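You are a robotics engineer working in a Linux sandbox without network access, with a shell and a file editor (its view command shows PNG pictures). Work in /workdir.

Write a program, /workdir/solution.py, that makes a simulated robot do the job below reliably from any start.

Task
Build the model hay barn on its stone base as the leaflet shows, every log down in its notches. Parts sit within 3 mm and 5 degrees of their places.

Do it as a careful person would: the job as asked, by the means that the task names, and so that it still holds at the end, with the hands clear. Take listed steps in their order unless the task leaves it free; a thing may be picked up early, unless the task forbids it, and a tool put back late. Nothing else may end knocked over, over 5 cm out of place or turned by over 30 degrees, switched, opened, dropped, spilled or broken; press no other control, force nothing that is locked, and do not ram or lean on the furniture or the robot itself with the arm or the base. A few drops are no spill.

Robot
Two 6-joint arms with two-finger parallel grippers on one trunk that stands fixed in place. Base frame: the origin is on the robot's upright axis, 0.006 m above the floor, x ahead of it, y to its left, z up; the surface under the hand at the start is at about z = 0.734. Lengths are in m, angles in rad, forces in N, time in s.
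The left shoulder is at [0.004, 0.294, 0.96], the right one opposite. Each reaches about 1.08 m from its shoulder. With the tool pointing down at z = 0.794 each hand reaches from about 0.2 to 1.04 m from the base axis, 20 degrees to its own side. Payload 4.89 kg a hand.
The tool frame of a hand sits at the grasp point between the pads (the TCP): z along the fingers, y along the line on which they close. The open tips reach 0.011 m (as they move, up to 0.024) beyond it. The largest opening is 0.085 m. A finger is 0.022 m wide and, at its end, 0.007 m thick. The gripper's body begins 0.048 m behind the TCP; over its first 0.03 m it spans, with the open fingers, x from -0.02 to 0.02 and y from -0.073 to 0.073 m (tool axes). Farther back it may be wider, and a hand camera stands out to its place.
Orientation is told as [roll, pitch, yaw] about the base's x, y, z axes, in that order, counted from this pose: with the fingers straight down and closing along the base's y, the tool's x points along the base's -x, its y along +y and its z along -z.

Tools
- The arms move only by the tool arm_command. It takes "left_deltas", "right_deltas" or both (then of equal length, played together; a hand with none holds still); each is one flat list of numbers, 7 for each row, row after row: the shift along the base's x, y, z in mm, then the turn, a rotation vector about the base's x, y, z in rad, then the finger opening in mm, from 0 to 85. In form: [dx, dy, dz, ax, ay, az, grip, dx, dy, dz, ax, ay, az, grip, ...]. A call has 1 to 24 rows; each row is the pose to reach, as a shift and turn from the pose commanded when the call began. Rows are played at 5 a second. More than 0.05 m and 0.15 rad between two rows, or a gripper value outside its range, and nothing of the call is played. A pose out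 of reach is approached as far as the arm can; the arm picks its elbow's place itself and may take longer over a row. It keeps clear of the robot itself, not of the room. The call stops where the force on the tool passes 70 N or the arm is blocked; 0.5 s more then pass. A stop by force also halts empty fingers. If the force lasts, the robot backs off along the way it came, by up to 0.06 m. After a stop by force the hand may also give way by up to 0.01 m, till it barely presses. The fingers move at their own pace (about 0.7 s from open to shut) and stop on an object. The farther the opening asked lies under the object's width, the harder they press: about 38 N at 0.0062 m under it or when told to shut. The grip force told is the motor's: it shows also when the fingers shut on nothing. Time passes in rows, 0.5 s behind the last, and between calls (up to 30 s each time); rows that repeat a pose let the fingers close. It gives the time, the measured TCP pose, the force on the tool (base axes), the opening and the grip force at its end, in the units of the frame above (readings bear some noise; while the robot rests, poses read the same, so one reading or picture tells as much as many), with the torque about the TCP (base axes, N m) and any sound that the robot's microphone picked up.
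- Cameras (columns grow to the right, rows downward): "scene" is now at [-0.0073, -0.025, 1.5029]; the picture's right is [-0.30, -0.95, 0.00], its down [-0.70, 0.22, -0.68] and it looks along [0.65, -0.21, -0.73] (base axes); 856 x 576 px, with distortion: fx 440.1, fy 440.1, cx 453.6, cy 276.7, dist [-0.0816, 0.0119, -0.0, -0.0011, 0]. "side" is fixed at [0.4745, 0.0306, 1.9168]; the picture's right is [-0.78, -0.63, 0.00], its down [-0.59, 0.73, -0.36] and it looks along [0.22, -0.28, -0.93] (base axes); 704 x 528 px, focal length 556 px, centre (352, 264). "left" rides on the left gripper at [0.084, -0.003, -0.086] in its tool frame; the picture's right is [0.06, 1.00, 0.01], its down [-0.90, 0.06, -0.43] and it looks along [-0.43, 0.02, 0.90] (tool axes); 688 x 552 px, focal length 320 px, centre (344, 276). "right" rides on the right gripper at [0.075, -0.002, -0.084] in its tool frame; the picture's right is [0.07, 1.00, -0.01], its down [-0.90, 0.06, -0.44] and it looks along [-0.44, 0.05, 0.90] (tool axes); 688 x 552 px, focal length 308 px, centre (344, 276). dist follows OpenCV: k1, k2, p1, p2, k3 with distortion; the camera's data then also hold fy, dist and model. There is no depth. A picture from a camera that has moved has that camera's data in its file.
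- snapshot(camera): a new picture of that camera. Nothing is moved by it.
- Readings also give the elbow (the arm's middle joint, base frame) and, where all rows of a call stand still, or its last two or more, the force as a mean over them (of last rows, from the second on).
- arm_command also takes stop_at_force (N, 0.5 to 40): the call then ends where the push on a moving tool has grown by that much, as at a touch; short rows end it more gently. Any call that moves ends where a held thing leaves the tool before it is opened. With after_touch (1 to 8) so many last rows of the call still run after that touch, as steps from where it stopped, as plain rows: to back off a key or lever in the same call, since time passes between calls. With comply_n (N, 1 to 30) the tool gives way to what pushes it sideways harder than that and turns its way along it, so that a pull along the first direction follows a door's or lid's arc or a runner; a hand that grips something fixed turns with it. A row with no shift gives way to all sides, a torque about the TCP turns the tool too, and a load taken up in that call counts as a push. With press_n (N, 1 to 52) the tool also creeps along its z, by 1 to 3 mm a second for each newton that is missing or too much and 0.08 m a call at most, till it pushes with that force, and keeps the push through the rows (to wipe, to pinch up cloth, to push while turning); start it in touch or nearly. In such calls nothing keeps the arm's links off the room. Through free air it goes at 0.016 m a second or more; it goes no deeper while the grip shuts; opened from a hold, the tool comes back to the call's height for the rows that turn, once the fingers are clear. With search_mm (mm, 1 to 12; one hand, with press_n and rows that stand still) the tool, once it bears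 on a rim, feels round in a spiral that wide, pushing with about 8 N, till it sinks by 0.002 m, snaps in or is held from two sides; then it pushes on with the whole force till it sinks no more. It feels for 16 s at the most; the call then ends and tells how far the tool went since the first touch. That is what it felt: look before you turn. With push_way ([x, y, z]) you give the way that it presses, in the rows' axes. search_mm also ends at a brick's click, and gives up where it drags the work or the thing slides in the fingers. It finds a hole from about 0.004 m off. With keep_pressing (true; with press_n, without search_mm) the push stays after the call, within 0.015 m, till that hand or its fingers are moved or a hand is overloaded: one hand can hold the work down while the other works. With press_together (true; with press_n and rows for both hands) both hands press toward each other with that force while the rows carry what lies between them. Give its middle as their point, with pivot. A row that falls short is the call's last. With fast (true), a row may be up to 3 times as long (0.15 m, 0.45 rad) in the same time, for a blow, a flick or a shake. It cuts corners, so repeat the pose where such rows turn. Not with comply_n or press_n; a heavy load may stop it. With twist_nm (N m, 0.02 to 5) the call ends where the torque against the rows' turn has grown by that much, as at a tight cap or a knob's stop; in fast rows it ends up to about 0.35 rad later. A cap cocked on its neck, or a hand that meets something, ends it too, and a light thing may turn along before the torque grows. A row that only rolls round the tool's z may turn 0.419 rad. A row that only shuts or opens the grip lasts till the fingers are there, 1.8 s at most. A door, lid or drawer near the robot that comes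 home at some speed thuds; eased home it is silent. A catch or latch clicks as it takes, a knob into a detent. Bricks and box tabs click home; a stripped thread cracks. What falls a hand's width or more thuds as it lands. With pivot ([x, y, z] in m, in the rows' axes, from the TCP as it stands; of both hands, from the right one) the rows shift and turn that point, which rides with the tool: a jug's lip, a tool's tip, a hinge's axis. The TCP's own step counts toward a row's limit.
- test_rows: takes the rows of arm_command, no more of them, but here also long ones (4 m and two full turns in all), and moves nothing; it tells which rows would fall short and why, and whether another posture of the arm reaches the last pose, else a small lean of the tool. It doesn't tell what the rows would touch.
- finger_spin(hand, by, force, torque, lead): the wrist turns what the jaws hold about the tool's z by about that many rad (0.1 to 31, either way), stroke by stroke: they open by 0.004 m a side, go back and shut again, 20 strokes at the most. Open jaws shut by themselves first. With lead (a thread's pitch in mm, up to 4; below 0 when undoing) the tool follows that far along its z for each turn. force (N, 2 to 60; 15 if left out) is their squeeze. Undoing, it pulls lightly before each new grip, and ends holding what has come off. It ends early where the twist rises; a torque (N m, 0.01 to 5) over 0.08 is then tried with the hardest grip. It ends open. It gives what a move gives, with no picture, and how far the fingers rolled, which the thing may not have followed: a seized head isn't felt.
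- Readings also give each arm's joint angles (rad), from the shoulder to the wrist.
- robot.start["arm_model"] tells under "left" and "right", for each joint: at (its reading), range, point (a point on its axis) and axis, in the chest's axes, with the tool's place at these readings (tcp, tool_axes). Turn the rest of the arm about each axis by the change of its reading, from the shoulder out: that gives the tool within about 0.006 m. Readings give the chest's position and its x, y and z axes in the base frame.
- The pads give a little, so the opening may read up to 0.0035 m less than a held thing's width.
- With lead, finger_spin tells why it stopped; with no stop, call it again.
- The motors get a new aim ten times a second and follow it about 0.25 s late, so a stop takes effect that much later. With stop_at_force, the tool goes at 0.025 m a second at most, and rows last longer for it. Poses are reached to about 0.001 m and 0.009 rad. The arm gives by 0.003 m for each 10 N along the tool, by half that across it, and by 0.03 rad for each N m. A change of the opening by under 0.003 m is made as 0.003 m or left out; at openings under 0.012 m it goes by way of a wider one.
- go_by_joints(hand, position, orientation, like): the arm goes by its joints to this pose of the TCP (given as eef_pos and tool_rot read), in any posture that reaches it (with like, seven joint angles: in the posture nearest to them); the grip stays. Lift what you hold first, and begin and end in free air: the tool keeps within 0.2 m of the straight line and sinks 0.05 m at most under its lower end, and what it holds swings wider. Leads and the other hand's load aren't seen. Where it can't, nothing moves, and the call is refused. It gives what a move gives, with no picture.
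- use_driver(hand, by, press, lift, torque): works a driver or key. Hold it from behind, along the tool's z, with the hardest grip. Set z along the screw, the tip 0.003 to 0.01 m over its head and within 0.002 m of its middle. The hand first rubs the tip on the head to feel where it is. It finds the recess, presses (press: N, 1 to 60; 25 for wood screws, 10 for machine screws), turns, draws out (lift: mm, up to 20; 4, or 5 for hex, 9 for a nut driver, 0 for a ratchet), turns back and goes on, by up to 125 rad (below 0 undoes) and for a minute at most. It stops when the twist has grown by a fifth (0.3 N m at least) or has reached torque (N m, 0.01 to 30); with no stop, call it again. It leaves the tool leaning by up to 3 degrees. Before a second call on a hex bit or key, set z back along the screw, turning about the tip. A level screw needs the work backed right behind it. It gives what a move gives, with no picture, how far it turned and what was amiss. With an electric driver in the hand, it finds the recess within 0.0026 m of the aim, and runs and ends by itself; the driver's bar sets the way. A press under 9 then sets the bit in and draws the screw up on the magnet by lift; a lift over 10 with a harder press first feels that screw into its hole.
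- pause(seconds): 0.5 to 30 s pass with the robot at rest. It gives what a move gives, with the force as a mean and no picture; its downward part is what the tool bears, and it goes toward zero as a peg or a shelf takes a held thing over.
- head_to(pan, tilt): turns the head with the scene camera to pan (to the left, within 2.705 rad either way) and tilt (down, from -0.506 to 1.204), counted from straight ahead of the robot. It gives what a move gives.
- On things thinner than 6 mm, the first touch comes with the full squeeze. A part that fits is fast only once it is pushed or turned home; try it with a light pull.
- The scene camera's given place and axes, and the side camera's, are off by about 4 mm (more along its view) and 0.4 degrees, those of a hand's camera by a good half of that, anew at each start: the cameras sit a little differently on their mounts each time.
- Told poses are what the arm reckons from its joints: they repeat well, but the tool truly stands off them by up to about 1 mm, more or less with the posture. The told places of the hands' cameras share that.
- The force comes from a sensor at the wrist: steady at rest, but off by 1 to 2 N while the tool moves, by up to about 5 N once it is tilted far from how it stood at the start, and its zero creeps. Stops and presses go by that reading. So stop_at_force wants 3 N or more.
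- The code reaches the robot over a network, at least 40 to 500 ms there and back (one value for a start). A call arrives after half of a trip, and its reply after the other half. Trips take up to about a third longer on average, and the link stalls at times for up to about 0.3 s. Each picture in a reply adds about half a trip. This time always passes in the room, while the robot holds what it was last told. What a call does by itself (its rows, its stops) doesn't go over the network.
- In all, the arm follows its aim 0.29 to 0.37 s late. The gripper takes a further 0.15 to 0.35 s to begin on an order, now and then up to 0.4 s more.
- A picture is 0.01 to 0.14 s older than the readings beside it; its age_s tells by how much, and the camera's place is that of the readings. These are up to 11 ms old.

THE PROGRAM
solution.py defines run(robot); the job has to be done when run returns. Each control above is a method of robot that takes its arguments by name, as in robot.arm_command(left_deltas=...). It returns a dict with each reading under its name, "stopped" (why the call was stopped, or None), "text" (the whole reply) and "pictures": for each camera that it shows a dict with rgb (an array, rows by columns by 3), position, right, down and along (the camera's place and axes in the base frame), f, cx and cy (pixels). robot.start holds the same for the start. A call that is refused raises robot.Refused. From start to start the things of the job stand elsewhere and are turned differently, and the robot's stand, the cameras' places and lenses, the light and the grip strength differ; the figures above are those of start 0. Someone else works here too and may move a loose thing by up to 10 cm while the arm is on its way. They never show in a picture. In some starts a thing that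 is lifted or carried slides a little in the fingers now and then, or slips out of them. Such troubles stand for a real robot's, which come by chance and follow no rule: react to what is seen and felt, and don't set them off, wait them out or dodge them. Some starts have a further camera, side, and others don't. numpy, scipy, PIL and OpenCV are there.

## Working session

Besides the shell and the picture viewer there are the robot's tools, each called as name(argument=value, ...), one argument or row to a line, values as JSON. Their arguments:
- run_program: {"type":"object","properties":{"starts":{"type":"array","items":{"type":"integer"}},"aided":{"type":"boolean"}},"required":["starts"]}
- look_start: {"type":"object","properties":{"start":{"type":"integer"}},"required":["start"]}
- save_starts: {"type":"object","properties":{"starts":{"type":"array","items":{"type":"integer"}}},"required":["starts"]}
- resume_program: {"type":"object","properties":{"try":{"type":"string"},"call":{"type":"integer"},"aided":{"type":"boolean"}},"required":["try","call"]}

Start 0 reads:
clock: 0.0
left_eef_pos: [0.5578, 0.0526, 1.0416]
left_tool_rot: [0.0, 0.0, 0.0]
left_contact_force: [0.0, 0.0, 0.0]
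left_moment: [0.0, 0.0, 0.0]
left_grip_width: 0.0853
left_grasp_force: 0.1
left_joint angles: [0.417, 0.288, 0.0, 1.497, 1.785, 1.571, 0.417]
left_elbow: [0.168, 0.365, 1.3672]
right_eef_pos: [0.6035, -0.4215, 1.0437]
right_tool_rot: [0.0, 0.0, 0.0]
right_contact_force: [0.0, 0.0, 0.0]
right_moment: [0.0, 0.0, 0.0]
right_grip_width: 0.0853
right_grasp_force: 0.1
right_joint angles: [-0.251, 0.11, 0.0, 1.709, 1.82, 1.571, -0.251]
right_elbow: [0.1071, -0.425, 1.382]
chest position: [0.0001, -0.0, 0.9601]
chest axes: [[1.0, -0.0002, 0.0], [0.0002, 1.0, 0.0], [0.0, 0.0, 1.0]]
head pan, tilt: [-0.307, 0.822]
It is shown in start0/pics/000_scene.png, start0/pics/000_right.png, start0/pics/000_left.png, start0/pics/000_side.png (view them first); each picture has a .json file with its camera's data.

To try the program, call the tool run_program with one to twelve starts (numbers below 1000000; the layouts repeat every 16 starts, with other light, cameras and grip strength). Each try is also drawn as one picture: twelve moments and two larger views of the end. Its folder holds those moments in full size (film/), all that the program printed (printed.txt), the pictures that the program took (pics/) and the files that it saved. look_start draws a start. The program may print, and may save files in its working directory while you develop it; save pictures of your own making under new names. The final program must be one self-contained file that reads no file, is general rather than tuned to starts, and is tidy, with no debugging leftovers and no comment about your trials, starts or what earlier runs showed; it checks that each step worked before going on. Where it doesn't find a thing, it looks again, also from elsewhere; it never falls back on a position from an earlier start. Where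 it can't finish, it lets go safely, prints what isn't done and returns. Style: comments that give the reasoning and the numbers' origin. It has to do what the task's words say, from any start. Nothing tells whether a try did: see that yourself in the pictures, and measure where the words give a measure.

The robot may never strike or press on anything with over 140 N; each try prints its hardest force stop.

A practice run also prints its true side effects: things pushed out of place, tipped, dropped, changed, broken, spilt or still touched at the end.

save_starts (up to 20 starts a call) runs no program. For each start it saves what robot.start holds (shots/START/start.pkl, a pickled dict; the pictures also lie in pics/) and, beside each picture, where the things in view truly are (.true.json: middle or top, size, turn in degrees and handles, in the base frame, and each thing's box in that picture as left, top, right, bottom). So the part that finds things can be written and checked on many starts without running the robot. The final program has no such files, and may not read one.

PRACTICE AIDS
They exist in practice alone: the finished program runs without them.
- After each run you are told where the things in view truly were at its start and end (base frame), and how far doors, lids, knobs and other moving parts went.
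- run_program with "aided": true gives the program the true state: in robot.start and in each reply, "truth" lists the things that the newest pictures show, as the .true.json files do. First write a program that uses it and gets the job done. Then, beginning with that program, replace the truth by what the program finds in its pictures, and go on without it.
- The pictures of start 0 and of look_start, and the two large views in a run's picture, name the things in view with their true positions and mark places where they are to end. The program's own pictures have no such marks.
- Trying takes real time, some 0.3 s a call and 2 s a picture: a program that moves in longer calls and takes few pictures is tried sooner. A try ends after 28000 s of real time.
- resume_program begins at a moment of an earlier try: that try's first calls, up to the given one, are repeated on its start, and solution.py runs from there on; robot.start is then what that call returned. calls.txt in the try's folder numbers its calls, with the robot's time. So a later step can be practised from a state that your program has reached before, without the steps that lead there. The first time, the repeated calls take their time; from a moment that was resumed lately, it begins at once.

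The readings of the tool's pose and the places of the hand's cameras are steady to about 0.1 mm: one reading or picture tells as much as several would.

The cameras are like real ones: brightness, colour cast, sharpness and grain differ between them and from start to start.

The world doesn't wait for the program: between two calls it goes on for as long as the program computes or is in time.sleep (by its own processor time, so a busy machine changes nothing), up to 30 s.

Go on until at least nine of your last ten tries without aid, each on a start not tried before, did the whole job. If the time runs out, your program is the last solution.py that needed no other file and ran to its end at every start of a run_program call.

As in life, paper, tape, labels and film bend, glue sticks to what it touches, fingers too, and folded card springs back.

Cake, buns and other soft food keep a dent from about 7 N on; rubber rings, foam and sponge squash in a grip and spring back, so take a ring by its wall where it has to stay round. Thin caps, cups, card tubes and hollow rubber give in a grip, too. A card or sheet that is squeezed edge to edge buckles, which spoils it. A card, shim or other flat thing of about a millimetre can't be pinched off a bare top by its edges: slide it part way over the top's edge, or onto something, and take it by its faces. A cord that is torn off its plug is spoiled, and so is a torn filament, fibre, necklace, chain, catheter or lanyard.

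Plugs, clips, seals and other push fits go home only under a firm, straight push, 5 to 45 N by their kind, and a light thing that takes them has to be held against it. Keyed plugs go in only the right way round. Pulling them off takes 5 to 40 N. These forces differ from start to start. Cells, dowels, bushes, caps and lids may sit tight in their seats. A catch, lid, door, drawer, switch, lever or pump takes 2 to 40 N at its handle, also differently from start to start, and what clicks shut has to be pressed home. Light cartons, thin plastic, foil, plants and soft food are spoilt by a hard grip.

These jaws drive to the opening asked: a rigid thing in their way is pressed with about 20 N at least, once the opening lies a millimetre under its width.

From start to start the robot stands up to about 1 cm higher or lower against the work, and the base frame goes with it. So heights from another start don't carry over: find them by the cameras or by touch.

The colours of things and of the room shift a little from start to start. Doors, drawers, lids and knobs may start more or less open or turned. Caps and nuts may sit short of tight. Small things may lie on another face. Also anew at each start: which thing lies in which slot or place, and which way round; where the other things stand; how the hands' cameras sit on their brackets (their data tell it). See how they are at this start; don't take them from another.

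```bash
cd /workdir; ls -laR . | head -50; cat start0/pics/*.json; nproc; python3 -c "import sys,cv2,scipy,numpy; print(sys.version, cv2.__version__, scipy.__version__, numpy.__version__)"
```

```text
.:
total 16
drwxr-xr-x  4 agent agent 4096 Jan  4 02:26 .
drwxr-xr-x 22 root  root  4096 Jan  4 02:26 ..
drwxr-xr-x  2 agent agent 4096 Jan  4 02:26 pics
drwxr-xr-x  3 agent agent 4096 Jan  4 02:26 start0

./pics:
total 8
drwxr-xr-x 2 agent agent 4096 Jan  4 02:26 .
drwxr-xr-x 4 agent agent 4096 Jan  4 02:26 ..

./start0:
total 12
drwxr-xr-x 3 agent agent 4096 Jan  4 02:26 .
drwxr-xr-x 4 agent agent 4096 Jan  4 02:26 ..
drwxr-xr-x 2 agent agent 4096 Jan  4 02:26 pics

./start0/pics:
total 2132
drwxr-xr-x 2 agent agent   4096 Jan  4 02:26 .
drwxr-xr-x 3 agent agent   4096 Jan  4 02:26 ..
-rw-r--r-- 1 agent agent    198 Jan  1  1970 000_left.json
-rw-r--r-- 1 agent agent 451545 Jan  1  1970 000_left.png
-rw-r--r-- 1 agent agent    198 Jan  1  1970 000_right.json
-rw-r--r-- 1 agent agent 495654 Jan  1  1970 000_right.png
-rw-r--r-- 1 agent agent    277 Jan  1  1970 000_scene.json
-rw-r--r-- 1 agent agent 636389 Jan  1  1970 000_scene.png
-rw-r--r-- 1 agent agent    199 Jan  1  1970 000_side.json
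-rw-r--r-- 1 agent agent 563575 Jan  1  1970 000_side.png
{"position": [0.4728, 0.0504, 1.1277], "right": [-0.0605, 0.9981, -0.0098], "down": [0.9019, 0.0588, 0.4279], "along": [0.4277, 0.017, -0.9038], "f": 320.0, "cx": 344.0, "cy": 276.0, "age_s": 0.083}{"position": [0.5286, -0.423, 1.1271], "right": [-0.0749, 0.9971, 0.0144], "down": [0.8977, 0.0611, 0.4363], "along": [0.4342, 0.0456, -0.8997], "f": 308.1, "cx": 344.0, "cy": 276.0, "age_s": 0.083}{"position": [-0.0073, -0.025, 1.5029], "right": [-0.3027, -0.9531, 0.0], "down": [-0.6982, 0.2218, -0.6807], "along": [0.6487, -0.2061, -0.7326], "f": 440.1, "cx": 453.6, "cy": 276.7, "fy": 440.1, "dist": [-0.0816, 0.0119, -0.0, -0.0011, 0], "model": "radial", "age_s": 0.075}{"position": [0.4745, 0.0306, 1.9168], "right": [-0.7784, -0.6278, 0.0], "down": [-0.5866, 0.7274, -0.3561], "along": [0.2235, -0.2772, -0.9344], "f": 555.6, "cx": 352.0, "cy": 264.0, "age_s": 0.068}2
3.13.15 (main, Aug  5 2026, 12:25:43) [GCC 15.3.0] 4.12.0 1.16.1 2.3.5
```

View /workdir/start0/pics/000_scene.png

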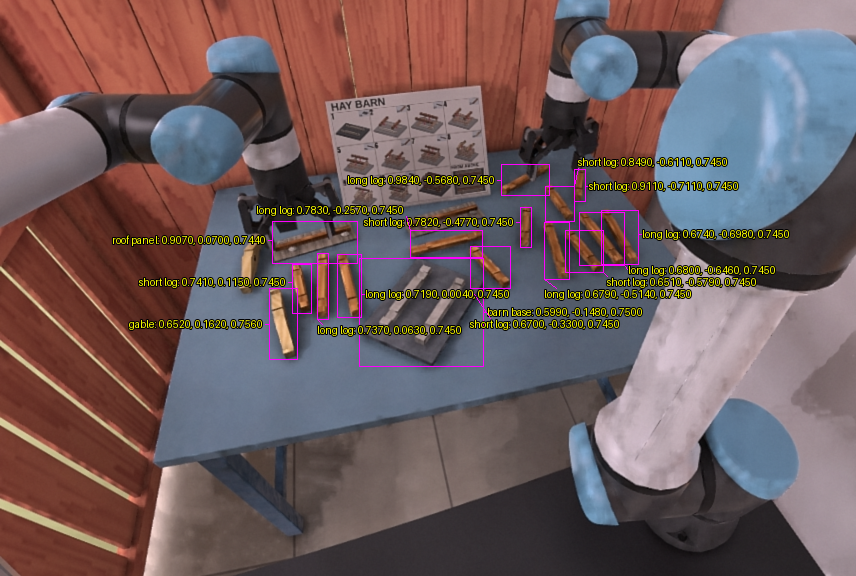

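View /workdir/start0/pics/000_right.png

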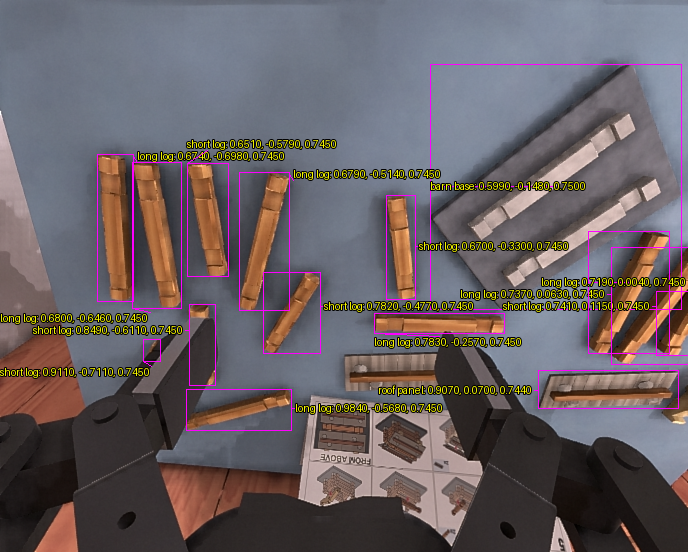

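View /workdir/start0/pics/000_left.png

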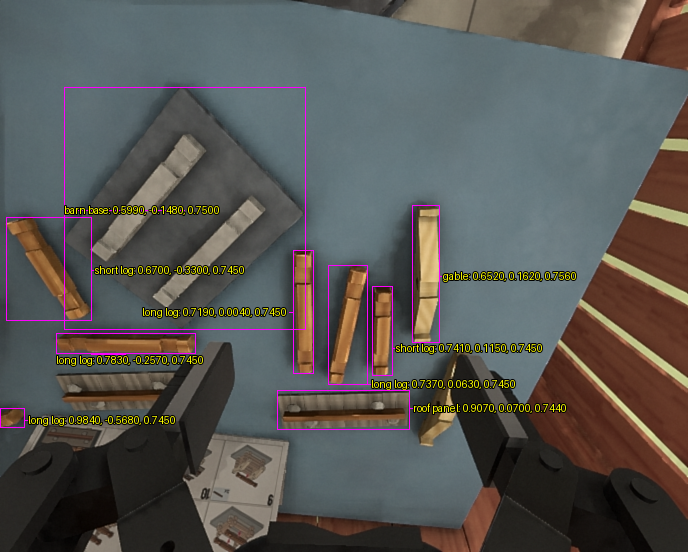

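View /workdir/start0/pics/000_side.png

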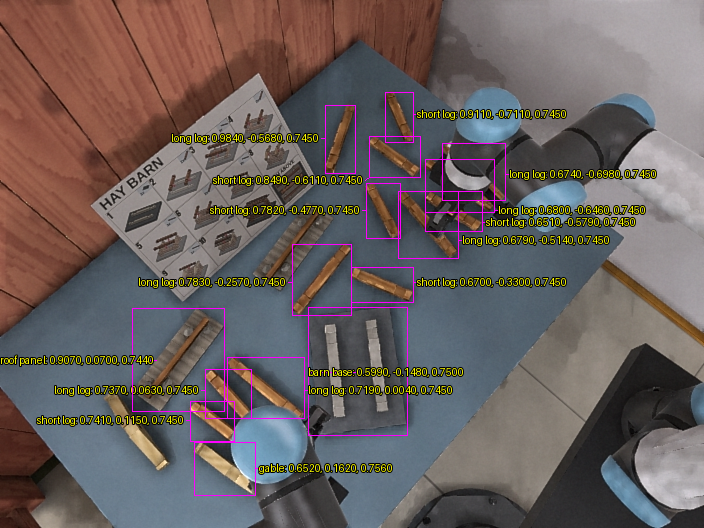

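save_starts(
  starts=[0,1,2,3,4,5,6,7,8,9,10,11,12,13,14,15],
)

```text
shots/0: start.pkl, pics/000_scene.true.json, pics/000_right.true.json, pics/000_left.true.json, pics/000_side.true.json
shots/1: start.pkl, pics/000_scene.true.json, pics/000_right.true.json, pics/000_left.true.json, pics/000_side.true.json
shots/2: start.pkl, pics/000_scene.true.json, pics/000_right.true.json, pics/000_left.true.json, pics/000_side.true.json
shots/3: start.pkl, pics/000_scene.true.json, pics/000_right.true.json, pics/000_left.true.json, pics/000_side.true.json
shots/4: start.pkl, pics/000_scene.true.json, pics/000_right.true.json, pics/000_left.true.json, pics/000_side.true.json
shots/5: start.pkl, pics/000_scene.true.json, pics/000_right.true.json, pics/000_left.true.json, pics/000_side.true.json
shots/6: start.pkl, pics/000_scene.true.json, pics/000_right.true.json, pics/000_left.true.json, pics/000_side.true.json
shots/7: start.pkl, pics/000_scene.true.json, pics/000_right.true.json, pics/000_left.true.json, pics/000_side.true.json
shots/8: start.pkl, pics/000_scene.true.json, pics/000_right.true.json, pics/000_left.true.json, pics/000_side.true.json
shots/9: start.pkl, pics/000_scene.true.json, pics/000_right.true.json, pics/000_left.true.json, pics/000_side.true.json
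shots/10: start.pkl, pics/000_scene.true.json, pics/000_right.true.json, pics/000_left.true.json, pics/000_side.true.json
shots/11: start.pkl, pics/000_scene.true.json, pics/000_right.true.json, pics/000_left.true.json, pics/000_side.true.json
shots/12: start.pkl, pics/000_scene.true.json, pics/000_right.true.json, pics/000_left.true.json, pics/000_side.true.json
shots/13: start.pkl, pics/000_scene.true.json, pics/000_right.true.json, pics/000_left.true.json, pics/000_side.true.json
shots/14: start.pkl, pics/000_scene.true.json, pics/000_right.true.json, pics/000_left.true.json, pics/000_side.true.json
shots/15: start.pkl, pics/000_scene.true.json, pics/000_right.true.json, pics/000_left.true.json, pics/000_side.true.json
```

```bash
cd /workdir; ls -R shots | head -40; cat shots/0/pics/*side.true.json; pip list 2>/dev/null
```

```text
shots:
0
1
10
11
12
13
14
15
2
3
4
5
6
7
8
9

shots/0:
pics
start.pkl

shots/0/pics:
000_left.json
000_left.png
000_left.true.json
000_right.json
000_right.png
000_right.true.json
000_scene.json
000_scene.png
000_scene.true.json
000_side.json
000_side.png
000_side.true.json

shots/1:
pics
start.pkl

{"time_s": 0.0, "things": [{"name": "barn base", "centre": [0.599, -0.148, 0.75], "size": [0.25, 0.18, 0.032], "yaw": 135.0, "tilt": 0, "foot_top_z": [0.734, 0.766], "box": [308, 307, 407, 435]}, {"name": "short log", "centre": [0.741, 0.115, 0.745], "size": [0.14, 0.022, 0.022], "yaw": -176.0, "tilt": 0, "foot_top_z": [0.734, 0.756], "box": [190, 401, 234, 441]}, {"name": "short log", "centre": [0.782, -0.477, 0.745], "size": [0.14, 0.022, 0.022], "yaw": -26.0, "tilt": 0, "foot_top_z": [0.734, 0.756], "box": [366, 183, 400, 238]}, {"name": "long log", "centre": [0.674, -0.698, 0.745], "size": [0.19, 0.022, 0.022], "yaw": 171.0, "tilt": 0, "foot_top_z":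 [0.734, 0.756], "box": [442, 143, 505, 200]}, {"name": "long log", "centre": [0.68, -0.646, 0.745], "size": [0.19, 0.022, 0.022], "yaw": 180.0, "tilt": 0, "foot_top_z": [0.734, 0.756], "box": [425, 159, 494, 212]}, {"name": "short log", "centre": [0.849, -0.611, 0.745], "size": [0.14, 0.022, 0.022], "yaw": -2.0, "tilt": 0, "foot_top_z": [0.734, 0.756], "box": [369, 136, 420, 177]}, {"name": "short log", "centre": [0.651, -0.579, 0.745], "size": [0.14, 0.022, 0.022], "yaw": 3.0, "tilt": 0, "foot_top_z": [0.734, 0.756], "box": [425, 191, 482, 231]}, {"name": "long log", "centre": [0.679, -0.514, 0.745], "size": [0.19, 0.022, 0.022], "yaw": 165.0, "tilt": 0, "foot_top_z": [0.734, 0.756], "box": [398, 191, 458, 258]}, {"name": "long log", "centre": [0.984, -0.568, 0.745], "size": [0.19, 0.022, 0.022], "yaw": -67.0, "tilt": 0, "foot_top_z": [0.734, 0.756], "box": [325, 105, 355, 173]}, {"name": "short log", "centre": [0.911, -0.711, 0.745], "size": [0.14, 0.022, 0.022], "yaw": 147.0, "tilt": 0, "foot_top_z": [0.734, 0.756], "box": [385, 92, 413, 142]}, {"name": "short log", "centre": [0.67, -0.33, 0.745], "size": [0.14, 0.022, 0.022], "yaw": -165.0, "tilt": 0, "foot_top_z": [0.734, 0.756], "box": [351, 267, 413, 302]}, {"name": "long log", "centre": [0.737, 0.063, 0.745], "size": [0.19, 0.022, 0.022], "yaw": -7.0, "tilt": 0, "foot_top_z": [0.734, 0.756], "box": [205, 369, 251, 418]}, {"name": "long log", "centre": [0.719, 0.004, 0.745], "size": [0.19, 0.022, 0.022], "yaw": 1.0, "tilt": 0, "foot_top_z": [0.734, 0.756], "box": [227, 357, 304, 418]}, {"name": "long log", "centre": [0.783, -0.257, 0.745], "size": [0.19, 0.022, 0.022], "yaw": -87.0, "tilt": 0, "foot_top_z": [0.734, 0.756], "box": [292, 244, 351, 315]}, {"name": "gable", "centre": [0.652, 0.162, 0.756], "size": [0.19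, 0.022, 0.044], "yaw": -173.0, "tilt": 0, "foot_top_z": [0.734, 0.778], "box": [194, 442, 255, 495]}, {"name": "roof panel", "centre": [0.907, 0.07, 0.744], "size": [0.215, 0.076, 0.02], "yaw": -84.0, "tilt": 0, "foot_top_z": [0.734, 0.754], "box": [132, 308, 224, 411]}]}
```

```bash
cd /workdir; cat > ls_start.py <<'E'
import pickle, json, glob
for s in range(16):
    d=pickle.load(open(f'shots/{s}/start.pkl','rb'))
    if s==0:
        for k,v in d.items():
            if k!='pictures': print(k,repr(v))
        for k,v in d['pictures'].items(): print(k,{a:(b if a!='rgb' else b.shape) for a,b in v.items()})
    th={}
    for f in glob.glob(f'shots/{s}/pics/*.true.json'):
        j=json.load(open(f))
        for t in j['things']: th[(t['name'],tuple(t['centre']))]=t
    print('---',s,d['left_eef_pos'],d['right_eef_pos'],list(d['pictures']), d['chest position'])
    for k in sorted(th):
        t=th[k]; print('  ',{a:b for a,b in t.items() if a!='box'}.values())
E
python3 ls_start.py | cut -c1-2500 | head -150
```

```text
stopped None
text 'clock: 0.0\nleft_eef_pos: [0.5578, 0.0526, 1.0416]\nleft_tool_rot: [0.0, 0.0, 0.0]\nleft_contact_force: [0.0, 0.0, 0.0]\nleft_moment: [0.0, 0.0, 0.0]\nleft_grip_width: 0.0853\nleft_grasp_force: 0.1\nleft_joint angles: [0.417, 0.288, 0.0, 1.497, 1.785, 1.571, 0.417]\nleft_elbow: [0.168, 0.365, 1.3672]\nright_eef_pos: [0.6035, -0.4215, 1.0437]\nright_tool_rot: [0.0, 0.0, 0.0]\nright_contact_force: [0.0, 0.0, 0.0]\nright_moment: [0.0, 0.0, 0.0]\nright_grip_width: 0.0853\nright_grasp_force: 0.1\nright_joint angles: [-0.251, 0.11, 0.0, 1.709, 1.82, 1.571, -0.251]\nright_elbow: [0.1071, -0.425, 1.382]\nchest position: [0.0001, -0.0, 0.9601]\nchest axes: [[1.0, -0.0002, 0.0], [0.0002, 1.0, 0.0], [0.0, 0.0, 1.0]]\nhead pan, tilt: [-0.307, 0.822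]'
clock 0.0
left_eef_pos [0.5578, 0.0526, 1.0416]
left_tool_rot [0.0, 0.0, 0.0]
left_contact_force [0.0, 0.0, 0.0]
left_moment [0.0, 0.0, 0.0]
left_grip_width 0.0853
left_grasp_force 0.1
left_joint angles [0.417, 0.288, 0.0, 1.497, 1.785, 1.571, 0.417]
left_elbow [0.168, 0.365, 1.3672]
right_eef_pos [0.6035, -0.4215, 1.0437]
right_tool_rot [0.0, 0.0, 0.0]
right_contact_force [0.0, 0.0, 0.0]
right_moment [0.0, 0.0, 0.0]
right_grip_width 0.0853
right_grasp_force 0.1
right_joint angles [-0.251, 0.11, 0.0, 1.709, 1.82, 1.571, -0.251]
right_elbow [0.1071, -0.425, 1.382]
chest position [0.0001, -0.0, 0.9601]
chest axes [[1.0, -0.0002, 0.0], [0.0002, 1.0, 0.0], [0.0, 0.0, 1.0]]
head pan, tilt [-0.307, 0.822]
arm_model {'left': {'at': [0.41678, 0.28868, 0.0, 1.49697, 1.78547, 1.5701, 0.41696], 'range': [[-2.96706, 2.96706], [-1.65806, 1.95477], [0.0, 0.0], [0.03491, 2.86234], [-1.15192, 4.76475], [-2.96706, 2.96706], [-3.05433, 3.05433]], 'point': [[0.06, 0.42, 0.0], [0.0041, 0.2938, 0.0], [0.0041, 0.2938, 0.0], [0.1678, 0.3646, 0.4074], [0.518, 0.2096, 0.3238], [0.4666, 0.0934, 0.3238], [0.558, 0.0529, 0.2238]], 'axis': [[0.0, 0.0, -1.0], [0.4048, 0.9144, 0.0], [0.0, 0.0, 0.0], [0.4048, 0.9144, 0.0], [-0.4048, -0.9144, 0.0], [0.9144, -0.4048, -0.0002], [0.0005, 0.0005, 1.0]], 'slides': [False, False, False, False, False, False, False], 'tcp': [0.5579, 0.0528, 0.0817], 'tool_axes': [[-1.0, -0.0002, 0.0005], [-0.0002, 1.0, -0.0005], [-0.0005, -0.0005, -1.0]]}, 'right': {'at': [-0.25133, 0.11048, 0.0, 1.70955, 1.82073, 1.57062, -0.25115], 'range': [[-2.96706, 2.96706], [-1.65806, 1.95477], [0.0, 0.0], [0.03491, 2.86234], [-1.15192, 4.76475], [-2.96706, 2.96706], [-3.05433, 3.05433]], 'point': [[0.06, -0.42, 0.0], [0.0943, -0.2863, 0.0], [0.0943, -0.2863, 0.0], [0.1071, -0.4249, 0.4224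], [0.4751, -0.5194, 0.3257], [0.5067, -0.3964, 0.3257], [0.6036, -0.4212, 0.2258]], 'axis': [[0.0, 0.0, 1.0], [0.2487, 0.9686, 0.0], [0.0, 0.0, 0.0], [0.2487, 0.9686, 0.0], [-0.2487, -0.9686, 0.0], [-0.9686, 0.2487, -0.0007], [0.0008, -0.0001, -1.0]], 'slides': [False, False, False, False, False, False, False], 'tcp': [0.6037, -0.4213, 0.0838], 'tool_axes': [[-1.0, 0.0003, -0.0008], [0.0003, 1.0, -0.0001], [0.0008, -0.0001, -1.0]]}}
scene {'position': array([-0.0073, -0.025 ,  1.5029]), 'right': array([-0.3027, -0.9531,  0.    ]), 'down': array([-0.6982,  0.2218, -0.6807]), 'along': array([ 0.6487, -0.2061, -0.7326]), 'f': 440.1, 'cx': 453.6, 'cy': 276.7, 'fy': 440.1, 'dist': array([-0.0816,  0.0119, -0.    , -0.0011,  0.    ]), 'model': 'radial', 'age_s': 0.075, 'rgb': (576, 856, 3)}
right {'position': array([ 0.5286, -0.423 ,  1.1271]), 'right': array([-0.0749,  0.9971,  0.0144]), 'down': array([0.8977, 0.0611, 0.4363]), 'along': array([ 0.4342,  0.0456, -0.8997]), 'f': 308.1, 'cx': 344.0, 'cy': 276.0, 'age_s': 0.083, 'rgb': (552, 688, 3)}
left {'position': array([0.4728, 0.0504, 1.1277]), 'right': array([-0.0605,  0.9981, -0.0098]), 'down': array([0.9019, 0.0588, 0.4279]), 'along': array([ 0.4277,  0.017 , -0.9038]), 'f': 320.0, 'cx': 344.0, 'cy': 276.0, 'age_s': 0.083, 'rgb': (552, 688, 3)}
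side {'position': array([0.4745, 0.0306, 1.9168]), 'right': array([-0.7784, -0.6278,  0.    ]), 'down': array([-0.5866,  0.7274, -0.3561]), 'along': array([ 0.2235, -0.2772, -0.9344]), 'f': 555.6, 'cx': 352.0, 'cy': 264.0, 'age_s': 0.068, 'rgb': (528, 704, 3)}
--- 0 [0.5578, 0.0526, 1.0416] [0.6035, -0.4215, 1.0437] ['scene', 'right', 'left', 'side'] [0.0001, -0.0, 0.9601]
   dict_values(['barn base', [0.599, -0.148, 0.75], [0.25, 0.18, 0.032], 135.0, 0, [0.734, 0.766]])
   dict_values(['gable', [0.652, 0.162, 0.756], [0.19, 0.022, 0.044], -173.0, 0, [0.734, 0.778]])
   dict_values(['long log', [0.674, -0.698, 0.745], [0.19, 0.022, 0.022], 171.0, 0, [0.734, 0.756]])
   dict_values(['long log', [0.679, -0.514, 0.745], [0.19, 0.022, 0.022], 165.0, 0, [0.734, 0.756]])
   dict_values(['long log', [0.68, -0.646, 0.745], [0.19, 0.022, 0.022], 180.0, 0, [0.734, 0.756]])
   dict_values(['long log', [0.719, 0.004, 0.745], [0.19, 0.022, 0.022], 1.0, 0, [0.734, 0.756]])
   dict_values(['long log', [0.737, 0.063, 0.745], [0.19, 0.022, 0.022], -7.0, 0, [0.734, 0.756]])
   dict_values(['long log', [0.783, -0.257, 0.745], [0.19, 0.022, 0.022], -87.0, 0, [0.734, 0.756]])
   dict_values(['long log', [0.984, -0.568, 0.745], [0.19, 0.022, 0.022], -67.0, 0, [0.734, 0.756]])
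   dict_values(['roof panel', [0.907, 0.07, 0.744], [0.215, 0.076, 0.02], -84.0, 0, [0.734, 0.754]])
   dict_values(['short log', [0.651, -0.579, 0.745], [0.14, 0.022, 0.022], 3.0, 0, [0.734, 0.756]])
   dict_values(['short log', [0.67, -0.33, 0.745], [0.14, 0.022, 0.022], -165.0, 0, [0.734, 0.756]])
   dict_values(['short log', [0.741, 0.115, 0.745], [0.14, 0.022, 0.022], -176.0, 0, [0.734, 0.756]])
   dict_values(['short log', [0.782, -0.477, 0.745], [0.14, 0.022, 0.022], -26.0, 0, [0.734, 0.756]])
   dict_values(['short log', [0.849, -0.611, 0.745], [0.14, 0.022, 0.022], -2.0, 0, [0.734, 0.756]])
   dict_values(['short log', [0.911, -0.711, 0.745], [0.14, 0.022, 0.022], 147.0, 0, [0.734, 0.756]])
--- 1 [0.5592, 0.2529, 1.0189] [0.6327, -0.1601, 0.9797] ['scene', 'right', 'left', 'side'] [0.0001, -0.0, 0.9601]
   dict_values(['barn base', [0.745, -0.024, 0.754], [0.25, 0.18, 0.032], -88.0, 0, [0.738, 0.77]])
   dict_values(['gable', [0.689, 0.452, 0.76], [0.19, 0.022, 0.044], 162.0, 0, [0.738, 0.782]])
   dict_values(['long log', [0.481, 0.287, 0.749], [0.19, 0.022, 0.022], 4.0, 0, [0.738, 0.76]])
   dict_values(['long log', [0.567, -0.407, 0.749], [0.19, 0.022, 0.022], 41.0, 0, [0.738, 0.76]])
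   dict_values(['long log', [0.746, 0.166, 0.749], [0.19, 0.022, 0.022], 9.0, 0, [0.738, 0.76]])
   dict_values(['long log', [0.749, 0.243, 0.749], [0.19, 0.022, 0.022], 5.0, 0, [0.738, 0.76]])
   dict_values(['long log', [0.75, -0.418, 0.749], [0.19, 0.022, 0.022], 179.0, 0, [0.738, 0.76]])
   dict_values(['long log', [0.806, -0.308, 0.749], [0.19, 0.022, 0.022], 8.0, 0, [0.738, 0.76]])
   dict_values(['long log', [0.959, -0.461, 0.749], [0.19, 0.022, 0.022], -59.0, 0, [0.738, 0.76]])
   dict_values(['roof panel', [0.962, 0.356, 0.748], [0.215, 0.076, 0.02], -30.0, 0, [0.738, 0.758]])
   dict_values(['short log', [0.577, 0.079, 0.749], [0.14, 0.022, 0.022], -116.0, 0, [0.738, 0.76]])
   dict_values(['short log', [0.707, -0.503, 0.749], [0.14, 0.022, 0.022], 13.0, 0, [0.738, 0.76]])
   dict_values(['short log', [0.725, -0.253, 0.749], [0.14, 0.022, 0.022], 177.0, 0, [0.738, 0.76]])
   dict_values(['short log', [0.764, -0.187, 0.749], [0.14, 0.022, 0.022], 171.0, 0, [0.738, 0.76]])
   dict_values(['short log', [1.025, -0.28, 0.749], [0.14, 0.022, 0.022], -152.0, 0, [0.738, 0.76]])
   dict_values(['short log', [1.091, -0.401, 0.749], [0.14, 0.022, 0.022], -32.0, 0, [0.738, 0.76]])
--- 2 [0.5767, 0.3212, 1.028] [0.6239, -0.2656, 1.0736] ['scene', 'right', 'left', 'side'] [-0.0001, -0.0, 0.9599]
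   dict_values(['barn base', [0.658, -0.166, 0.754], [0.25, 0.18, 0.032], -2.0, 0, [0.738, 0.77]])
   dict_values(['gable', [0.82, 0.216, 0.76], [0.19, 0.022, 0.044], -90.0, 0, [0.738, 0.782]])
   dict_values(['long log', [0.53, -0.611, 0.749], [0.19, 0.022, 0.022], -72.0, 0, [0.738, 0.76]])
   dict_values(['long log', [0.547, -0.479, 0.749], [0.19, 0.022, 0.022], 165.0, 0, [0.738, 0.76]])
   dict_values(['long log', [0.658, 0.109, 0.749], [0.19, 0.022, 0.022], -176.0, 0, [0.738, 0.76]])
   dict_values(['long log', [0.667, 0.051, 0.749], [0.19, 0.022, 0.022], 10.0, 0, [0.738, 0.76]])
   dict_values(['long log', [0.671, 0.158, 0.749], [0.19, 0.022, 0.022], -171.0, 0, [0.738, 0.76]])
   dict_values(['long log', [0.782, -0.018, 0.749], [0.19, 0.022, 0.022], 4.0, 0, [0.738, 0.76]])
   dict_values(['long log', [0.817, -0.434, 0.749], [0.19, 0.022, 0.022], -152.0, 0, [0.738, 0.76]])
   dict_values(['roof panel', [0.991, 0.185, 0.748], [0.215, 0.076, 0.02], 161.0, 0, [0.738, 0.758]])
   dict_values(['short log', [0.592, -0.366, 0.749], [0.14, 0.022, 0.022], 18.0, 0, [0.738, 0.76]])
   dict_values(['short log', [0.629, -0.558, 0.749], [0.14, 0.022, 0.022], -20.0, 0, [0.738, 0.76]])
   dict_values(['short log', [0.642, -0.667, 0.749], [0.14, 0.022, 0.022], 83.0, 0, [0.738, 0.76]])
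   dict_values(['short log', [0.792, -0.573, 0.749], [0.14, 0.022, 0.022], -32.0, 0, [0.738, 0.76]])
   dict_values(['short log', [0.846, -0.666, 0.749], [0.14, 0.022, 0.022], 178.0, 0, [0.738, 0.76]])
   dict_values(['short log', [0.956, -0.53, 0.749], [0.14, 0.022, 0.022], 13.0, 0, [0.738, 0.76]])
--- 3 [0.6671, 0.2997, 1.0192] [0.5723, -0.2271, 1.0381] ['scene', 'right', 'left', 'side'] [-0.0, 0.0, 0.9598]
   dict_values(['barn base', [0.696, -0.103, 0.748], [0.25, 0.18, 0.032], -82.0, 0, [0.732, 0.764]])
   dict_values(['gable', [0.668, 0.282, 0.754], [0.19, 0.022, 0.044], 16.0, 0, [0.732, 0.776]])
   dict_values(['long log', [0.563, -0.501, 0.743], [0.19, 0.022, 0.022], 174.0, 0, [0.732, 0.754]])
   dict_values(['long log', [0.676, 0.151, 0.743], [0.19, 0.022, 0.022], -173.0, 0, [0.732, 0.754]])
   dict_values(['long log', [0.701, -0.449, 0.743], [0.19, 0.022, 0.022], 155.0, 0, [0.732, 0.754]])
   dict_values(['long log', [0.73, 0.109, 0.743], [0.19, 0.022, 0.022], 1.0, 0, [0.732, 0.754]])
   dict_values(['long log', [0.752, -0.593, 0.743], [0.19, 0.022, 0.022], -135.0, 0, [0.732, 0.754]])
   dict_values(['long log', [0.872, -0.484, 0.743], [0.19, 0.022, 0.022], 93.0, 0, [0.732, 0.754]])
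   dict_values(['long log', [0.969, -0.534, 0.743], [0.19, 0.022, 0.022], 88.0, 0, [0.732, 0.754]])
   dict_values(['roof panel', [0.889, 0.135, 0.742], [0.215, 0.076, 0.02], -95.0, 0, [0.732, 0.752]])
   dict_values(['short log', [0.605, -0.626, 0.743], [0.14, 0.022, 0.022], -64.0, 0, [0.732, 0.754]])
   dict_values(['short log', [0.642, -0.361, 0.743], [0.14, 0.022, 0.022], 10.0, 0, [0.732, 0.754]])
   dict_values(['short log', [0.694, 0.063, 0.743], [0.14, 0.022, 0.022], 5.0, 0, [0.732, 0.754]])
   dict_values(['short log', [0.699, -0.292, 0.743], [0.14, 0.022, 0.022], 12.0, 0, [0.732, 0.754]])
   dict_values(['short log', [0.706, 0.209, 0.743], [0.14, 0.022, 0.022], 172.0, 0, [0.732, 0.754]])
   dict_values(['short log', [0.963, -0.359, 0.743], [0.14, 0.022, 0.022], 154.0, 0, [0.732, 0.754]])
--- 4 [0.6464, 0.2229, 1.0198] [0.6459, -0.4475, 0.9847] ['scene', 'right', 'left', 'side'] [-0.0, -0.0001, 0.96]
   dict_values(['barn base', [0.699, -0.225, 0.749], [0.25, 0.18, 0.032], 12.0, 0, [0.733, 0.765]])
   dict_values(['gable', [0.798, 0.212, 0.755], [0.19, 0.022, 0.044], -8.0, 0, [0.733, 0.777]])
   dict_values(['long log', [0.655, -0.637, 0.744], [0.19, 0.022, 0.022], 11.0, 0, [0.733, 0.755]])
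   dict_values(['long log', [0.738, 0.006, 0.744], [0.19, 0.022, 0.022], 7.0, 0, [0.733, 0.755]])
   dict_values(['long log', [0.758, -0.493, 0.744], [0.19, 0.022, 0.022], 0.0, 0, [0.733, 0.755]])
   dict_values(['long log', [0.764, 0.058, 0.744], [0.19, 0.022, 0.022], 0.0, 0, [0.733, 0.755]])
   dict_values(['long log', [0.772, 0.102, 0.744], [0.19, 0.022, 0.022], -4.0, 0, [0.733, 0.755]])
   dict_values(['long log', [0.82, -0.042, 0.744], [0.19, 0.022, 0.022], 4.0, 0, [0.733, 0.755]])
   dict_values(['long log', [0.892, -0.408, 0.744], [0.19, 0.022, 0.022], -17.0, 0, [0.733, 0.755]])
   dict_values(['roof panel', [1.012, 0.096, 0.743], [0.215, 0.076, 0.02], -26.0, 0, [0.733, 0.753]])
   dict_values(['short log', [0.539, -0.451, 0.744], [0.14, 0.022, 0.022], 72.0, 0, [0.733, 0.755]])
   dict_values(['short log', [0.707, -0.56, 0.744], [0.14, 0.022, 0.022], 8.0, 0, [0.733, 0.755]])
   dict_values(['short log', [0.745, -0.762, 0.744], [0.14, 0.022, 0.022], -20.0, 0, [0.733, 0.755]])
   dict_values(['short log', [0.883, -0.612, 0.744], [0.14, 0.022, 0.022], 8.0, 0, [0.733, 0.755]])
   dict_values(['short log', [0.904, -0.548, 0.744], [0.14, 0.022, 0.022], 10.0, 0, [0.733, 0.755]])
   dict_values(['short log', [1.014, -0.697, 0.744], [0.14, 0.022, 0.022], 105.0, 0, [0.733, 0.755]])
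--- 5 [0.5856, 0.2767, 1.041] [0.5232, -0.2017, 1.0618] ['scene', 'right', 'left', 'side'] [-0.0001, -0.0001, 0.9597]
   dict_values(['barn base', [0.848, -0.06, 0.753], [0.25, 0.18, 0.032], -86.0, 0, [0.737, 0.769]])
   dict_values(['gable', [0.848, 0.31, 0.759], [0.19, 0.022, 0.044], -4.0, 0, [0.737, 0.781]])
   dict_values(['long log', [0.676, 0.019, 0.748], [0.19, 0.022, 0.022], -73.0, 0, [0.737, 0.759]])
   dict_values(['long log', [0.765, -0.258, 0.748], [0.19, 0.022, 0.022], 1.0, 0, [0.737, 0.759]])
   dict_values(['long log', [0.781, -0.409, 0.748], [0.19, 0.022, 0.022], 1.0, 0, [0.737, 0.759]])
   dict_values(['long log', [0.791, -0.342, 0.748], [0.19, 0.022, 0.022], -9.0, 0, [0.737, 0.759]])
   dict_values(['long log', [0.841, 0.253, 0.748], [0.19, 0.022, 0.022], -8.0, 0, [0.737, 0.759]])
   dict_values(['long log', [0.866, 0.443, 0.748], [0.19, 0.022, 0.022], -168.0, 0, [0.737, 0.759]])
   dict_values(['long log', [1.089, -0.514, 0.748], [0.19, 0.022, 0.022], -176.0, 0, [0.737, 0.759]])
   dict_values(['roof panel', [1.09, 0.338, 0.747], [0.215, 0.076, 0.02], -122.0, 0, [0.737, 0.757]])
   dict_values(['short log', [0.743, -0.509, 0.748], [0.14, 0.022, 0.022], 65.0, 0, [0.737, 0.759]])
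   dict_values(['short log', [0.823, 0.112, 0.748], [0.14, 0.022, 0.022], -163.0, 0, [0.737, 0.759]])
   dict_values(['short log', [0.831, 0.211, 0.748], [0.14, 0.022, 0.022], 173.0, 0, [0.737, 0.759]])
   dict_values(['short log', [0.895, -0.612, 0.748], [0.14, 0.022, 0.022], -170.0, 0, [0.737, 0.759]])
   dict_values(['short log', [0.945, -0.42, 0.748], [0.14, 0.022, 0.022], 106.0, 0, [0.737, 0.759]])
   dict_values(['short log', [1.07, -0.456, 0.748], [0.14, 0.022, 0.022], 9.0, 0, [0.737, 0.759]])
--- 6 [0.5674, 0.1714, 1.0832] [0.5261, -0.1939, 1.0247] ['scene', 'right', 'left', 'side'] [0.0, 0.0001, 0.96]
   dict_values(['barn base', [0.71, -0.114, 0.749], [0.25, 0.18, 0.032], -85.0, 0, [0.733, 0.765]])
   dict_values(['gable', [0.695, 0.28, 0.755], [0.19, 0.022, 0.044], 13.0, 0, [0.733, 0.777]])
   dict_values(['long log', [0.632, -0.404, 0.744], [0.19, 0.022, 0.022], -9.0, 0, [0.733, 0.755]])
   dict_values(['long log', [0.713, -0.281, 0.744], [0.19, 0.022, 0.022], -6.0, 0, [0.733, 0.755]])
   dict_values(['long log', [0.721, -0.329, 0.744], [0.19, 0.022, 0.022], 177.0, 0, [0.733, 0.755]])
   dict_values(['long log', [0.747, 0.099, 0.744], [0.19, 0.022, 0.022], -4.0, 0, [0.733, 0.755]])
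   dict_values(['long log', [0.75, 0.205, 0.744], [0.19, 0.022, 0.022], -179.0, 0, [0.733, 0.755]])
   dict_values(['long log', [0.803, -0.654, 0.744], [0.19, 0.022, 0.022], -175.0, 0, [0.733, 0.755]])
   dict_values(['long log', [0.833, 0.144, 0.744], [0.19, 0.022, 0.022], -6.0, 0, [0.733, 0.755]])
   dict_values(['roof panel', [1.037, 0.217, 0.743], [0.215, 0.076, 0.02], 91.0, 0, [0.733, 0.753]])
   dict_values(['short log', [0.609, -0.572, 0.744], [0.14, 0.022, 0.022], 24.0, 0, [0.733, 0.755]])
   dict_values(['short log', [0.621, -0.444, 0.744], [0.14, 0.022, 0.022], -9.0, 0, [0.733, 0.755]])
   dict_values(['short log', [0.757, 0.055, 0.744], [0.14, 0.022, 0.022], 179.0, 0, [0.733, 0.755]])
   dict_values(['short log', [0.884, -0.538, 0.744], [0.14, 0.022, 0.022], -1.0, 0, [0.733, 0.755]])
   dict_values(['short log', [0.922, -0.474, 0.744], [0.14, 0.022, 0.022], -19.0, 0, [0.733, 0.755]])
   dict_values(['short log', [0.952, -0.382, 0.744], [0.14, 0.022, 0.022], -2.0, 0, [0.733, 0.755]])
--- 7 [0.5587, 0.0426, 1.0467] [0.5008, -0.3667, 1.0974] ['scene', 'right', 'left', 'side'] [0.0, -0.0001, 0.9601]
   dict_values(['barn base', [0.598, -0.173, 0.766], [0.25, 0.18, 0.032], -18.0, 0, [0.75, 0.782]])
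   dict_values(['gable', [0.597, 0.233, 0.772], [0.19, 0.022, 0.044], -1.0, 0, [0.75, 0.794]])
   dict_values(['long log', [0.711, 0.059, 0.761], [0.19, 0.022, 0.022], 13.0, 0, [0.75, 0.772]])
```

```bash
cd /workdir; cat > mont.py <<'E'
import sys
from PIL import Image
out=sys.argv[1]; cols=int(sys.argv[2]); w=int(sys.argv[3]); fs=sys.argv[4:]
ims=[Image.open(f).convert('RGB') for f in fs]
h=int(w*ims[0].height/ims[0].width)
M=Image.new('RGB',(cols*w,((len(ims)+cols-1)//cols)*h))
for i,m in enumerate(ims): M.paste(m.resize((w,h),Image.LANCZOS),((i%cols)*w,(i//cols)*h))
M.save(out)
E
mkdir -p v; python3 mont.py v/m1.png 3 640 shots/{1,2,3,4,5,6,7,8,9}/pics/000_scene.png; python3 -c "
from PIL import Image
im=Image.open('shots/0/pics/000_side.png').crop((80,60,340,320)).resize((1300,1300),Image.BICUBIC).rotate(-38,Image.BICUBIC); im.save('v/l.png')"
```

```text
(no output)
```

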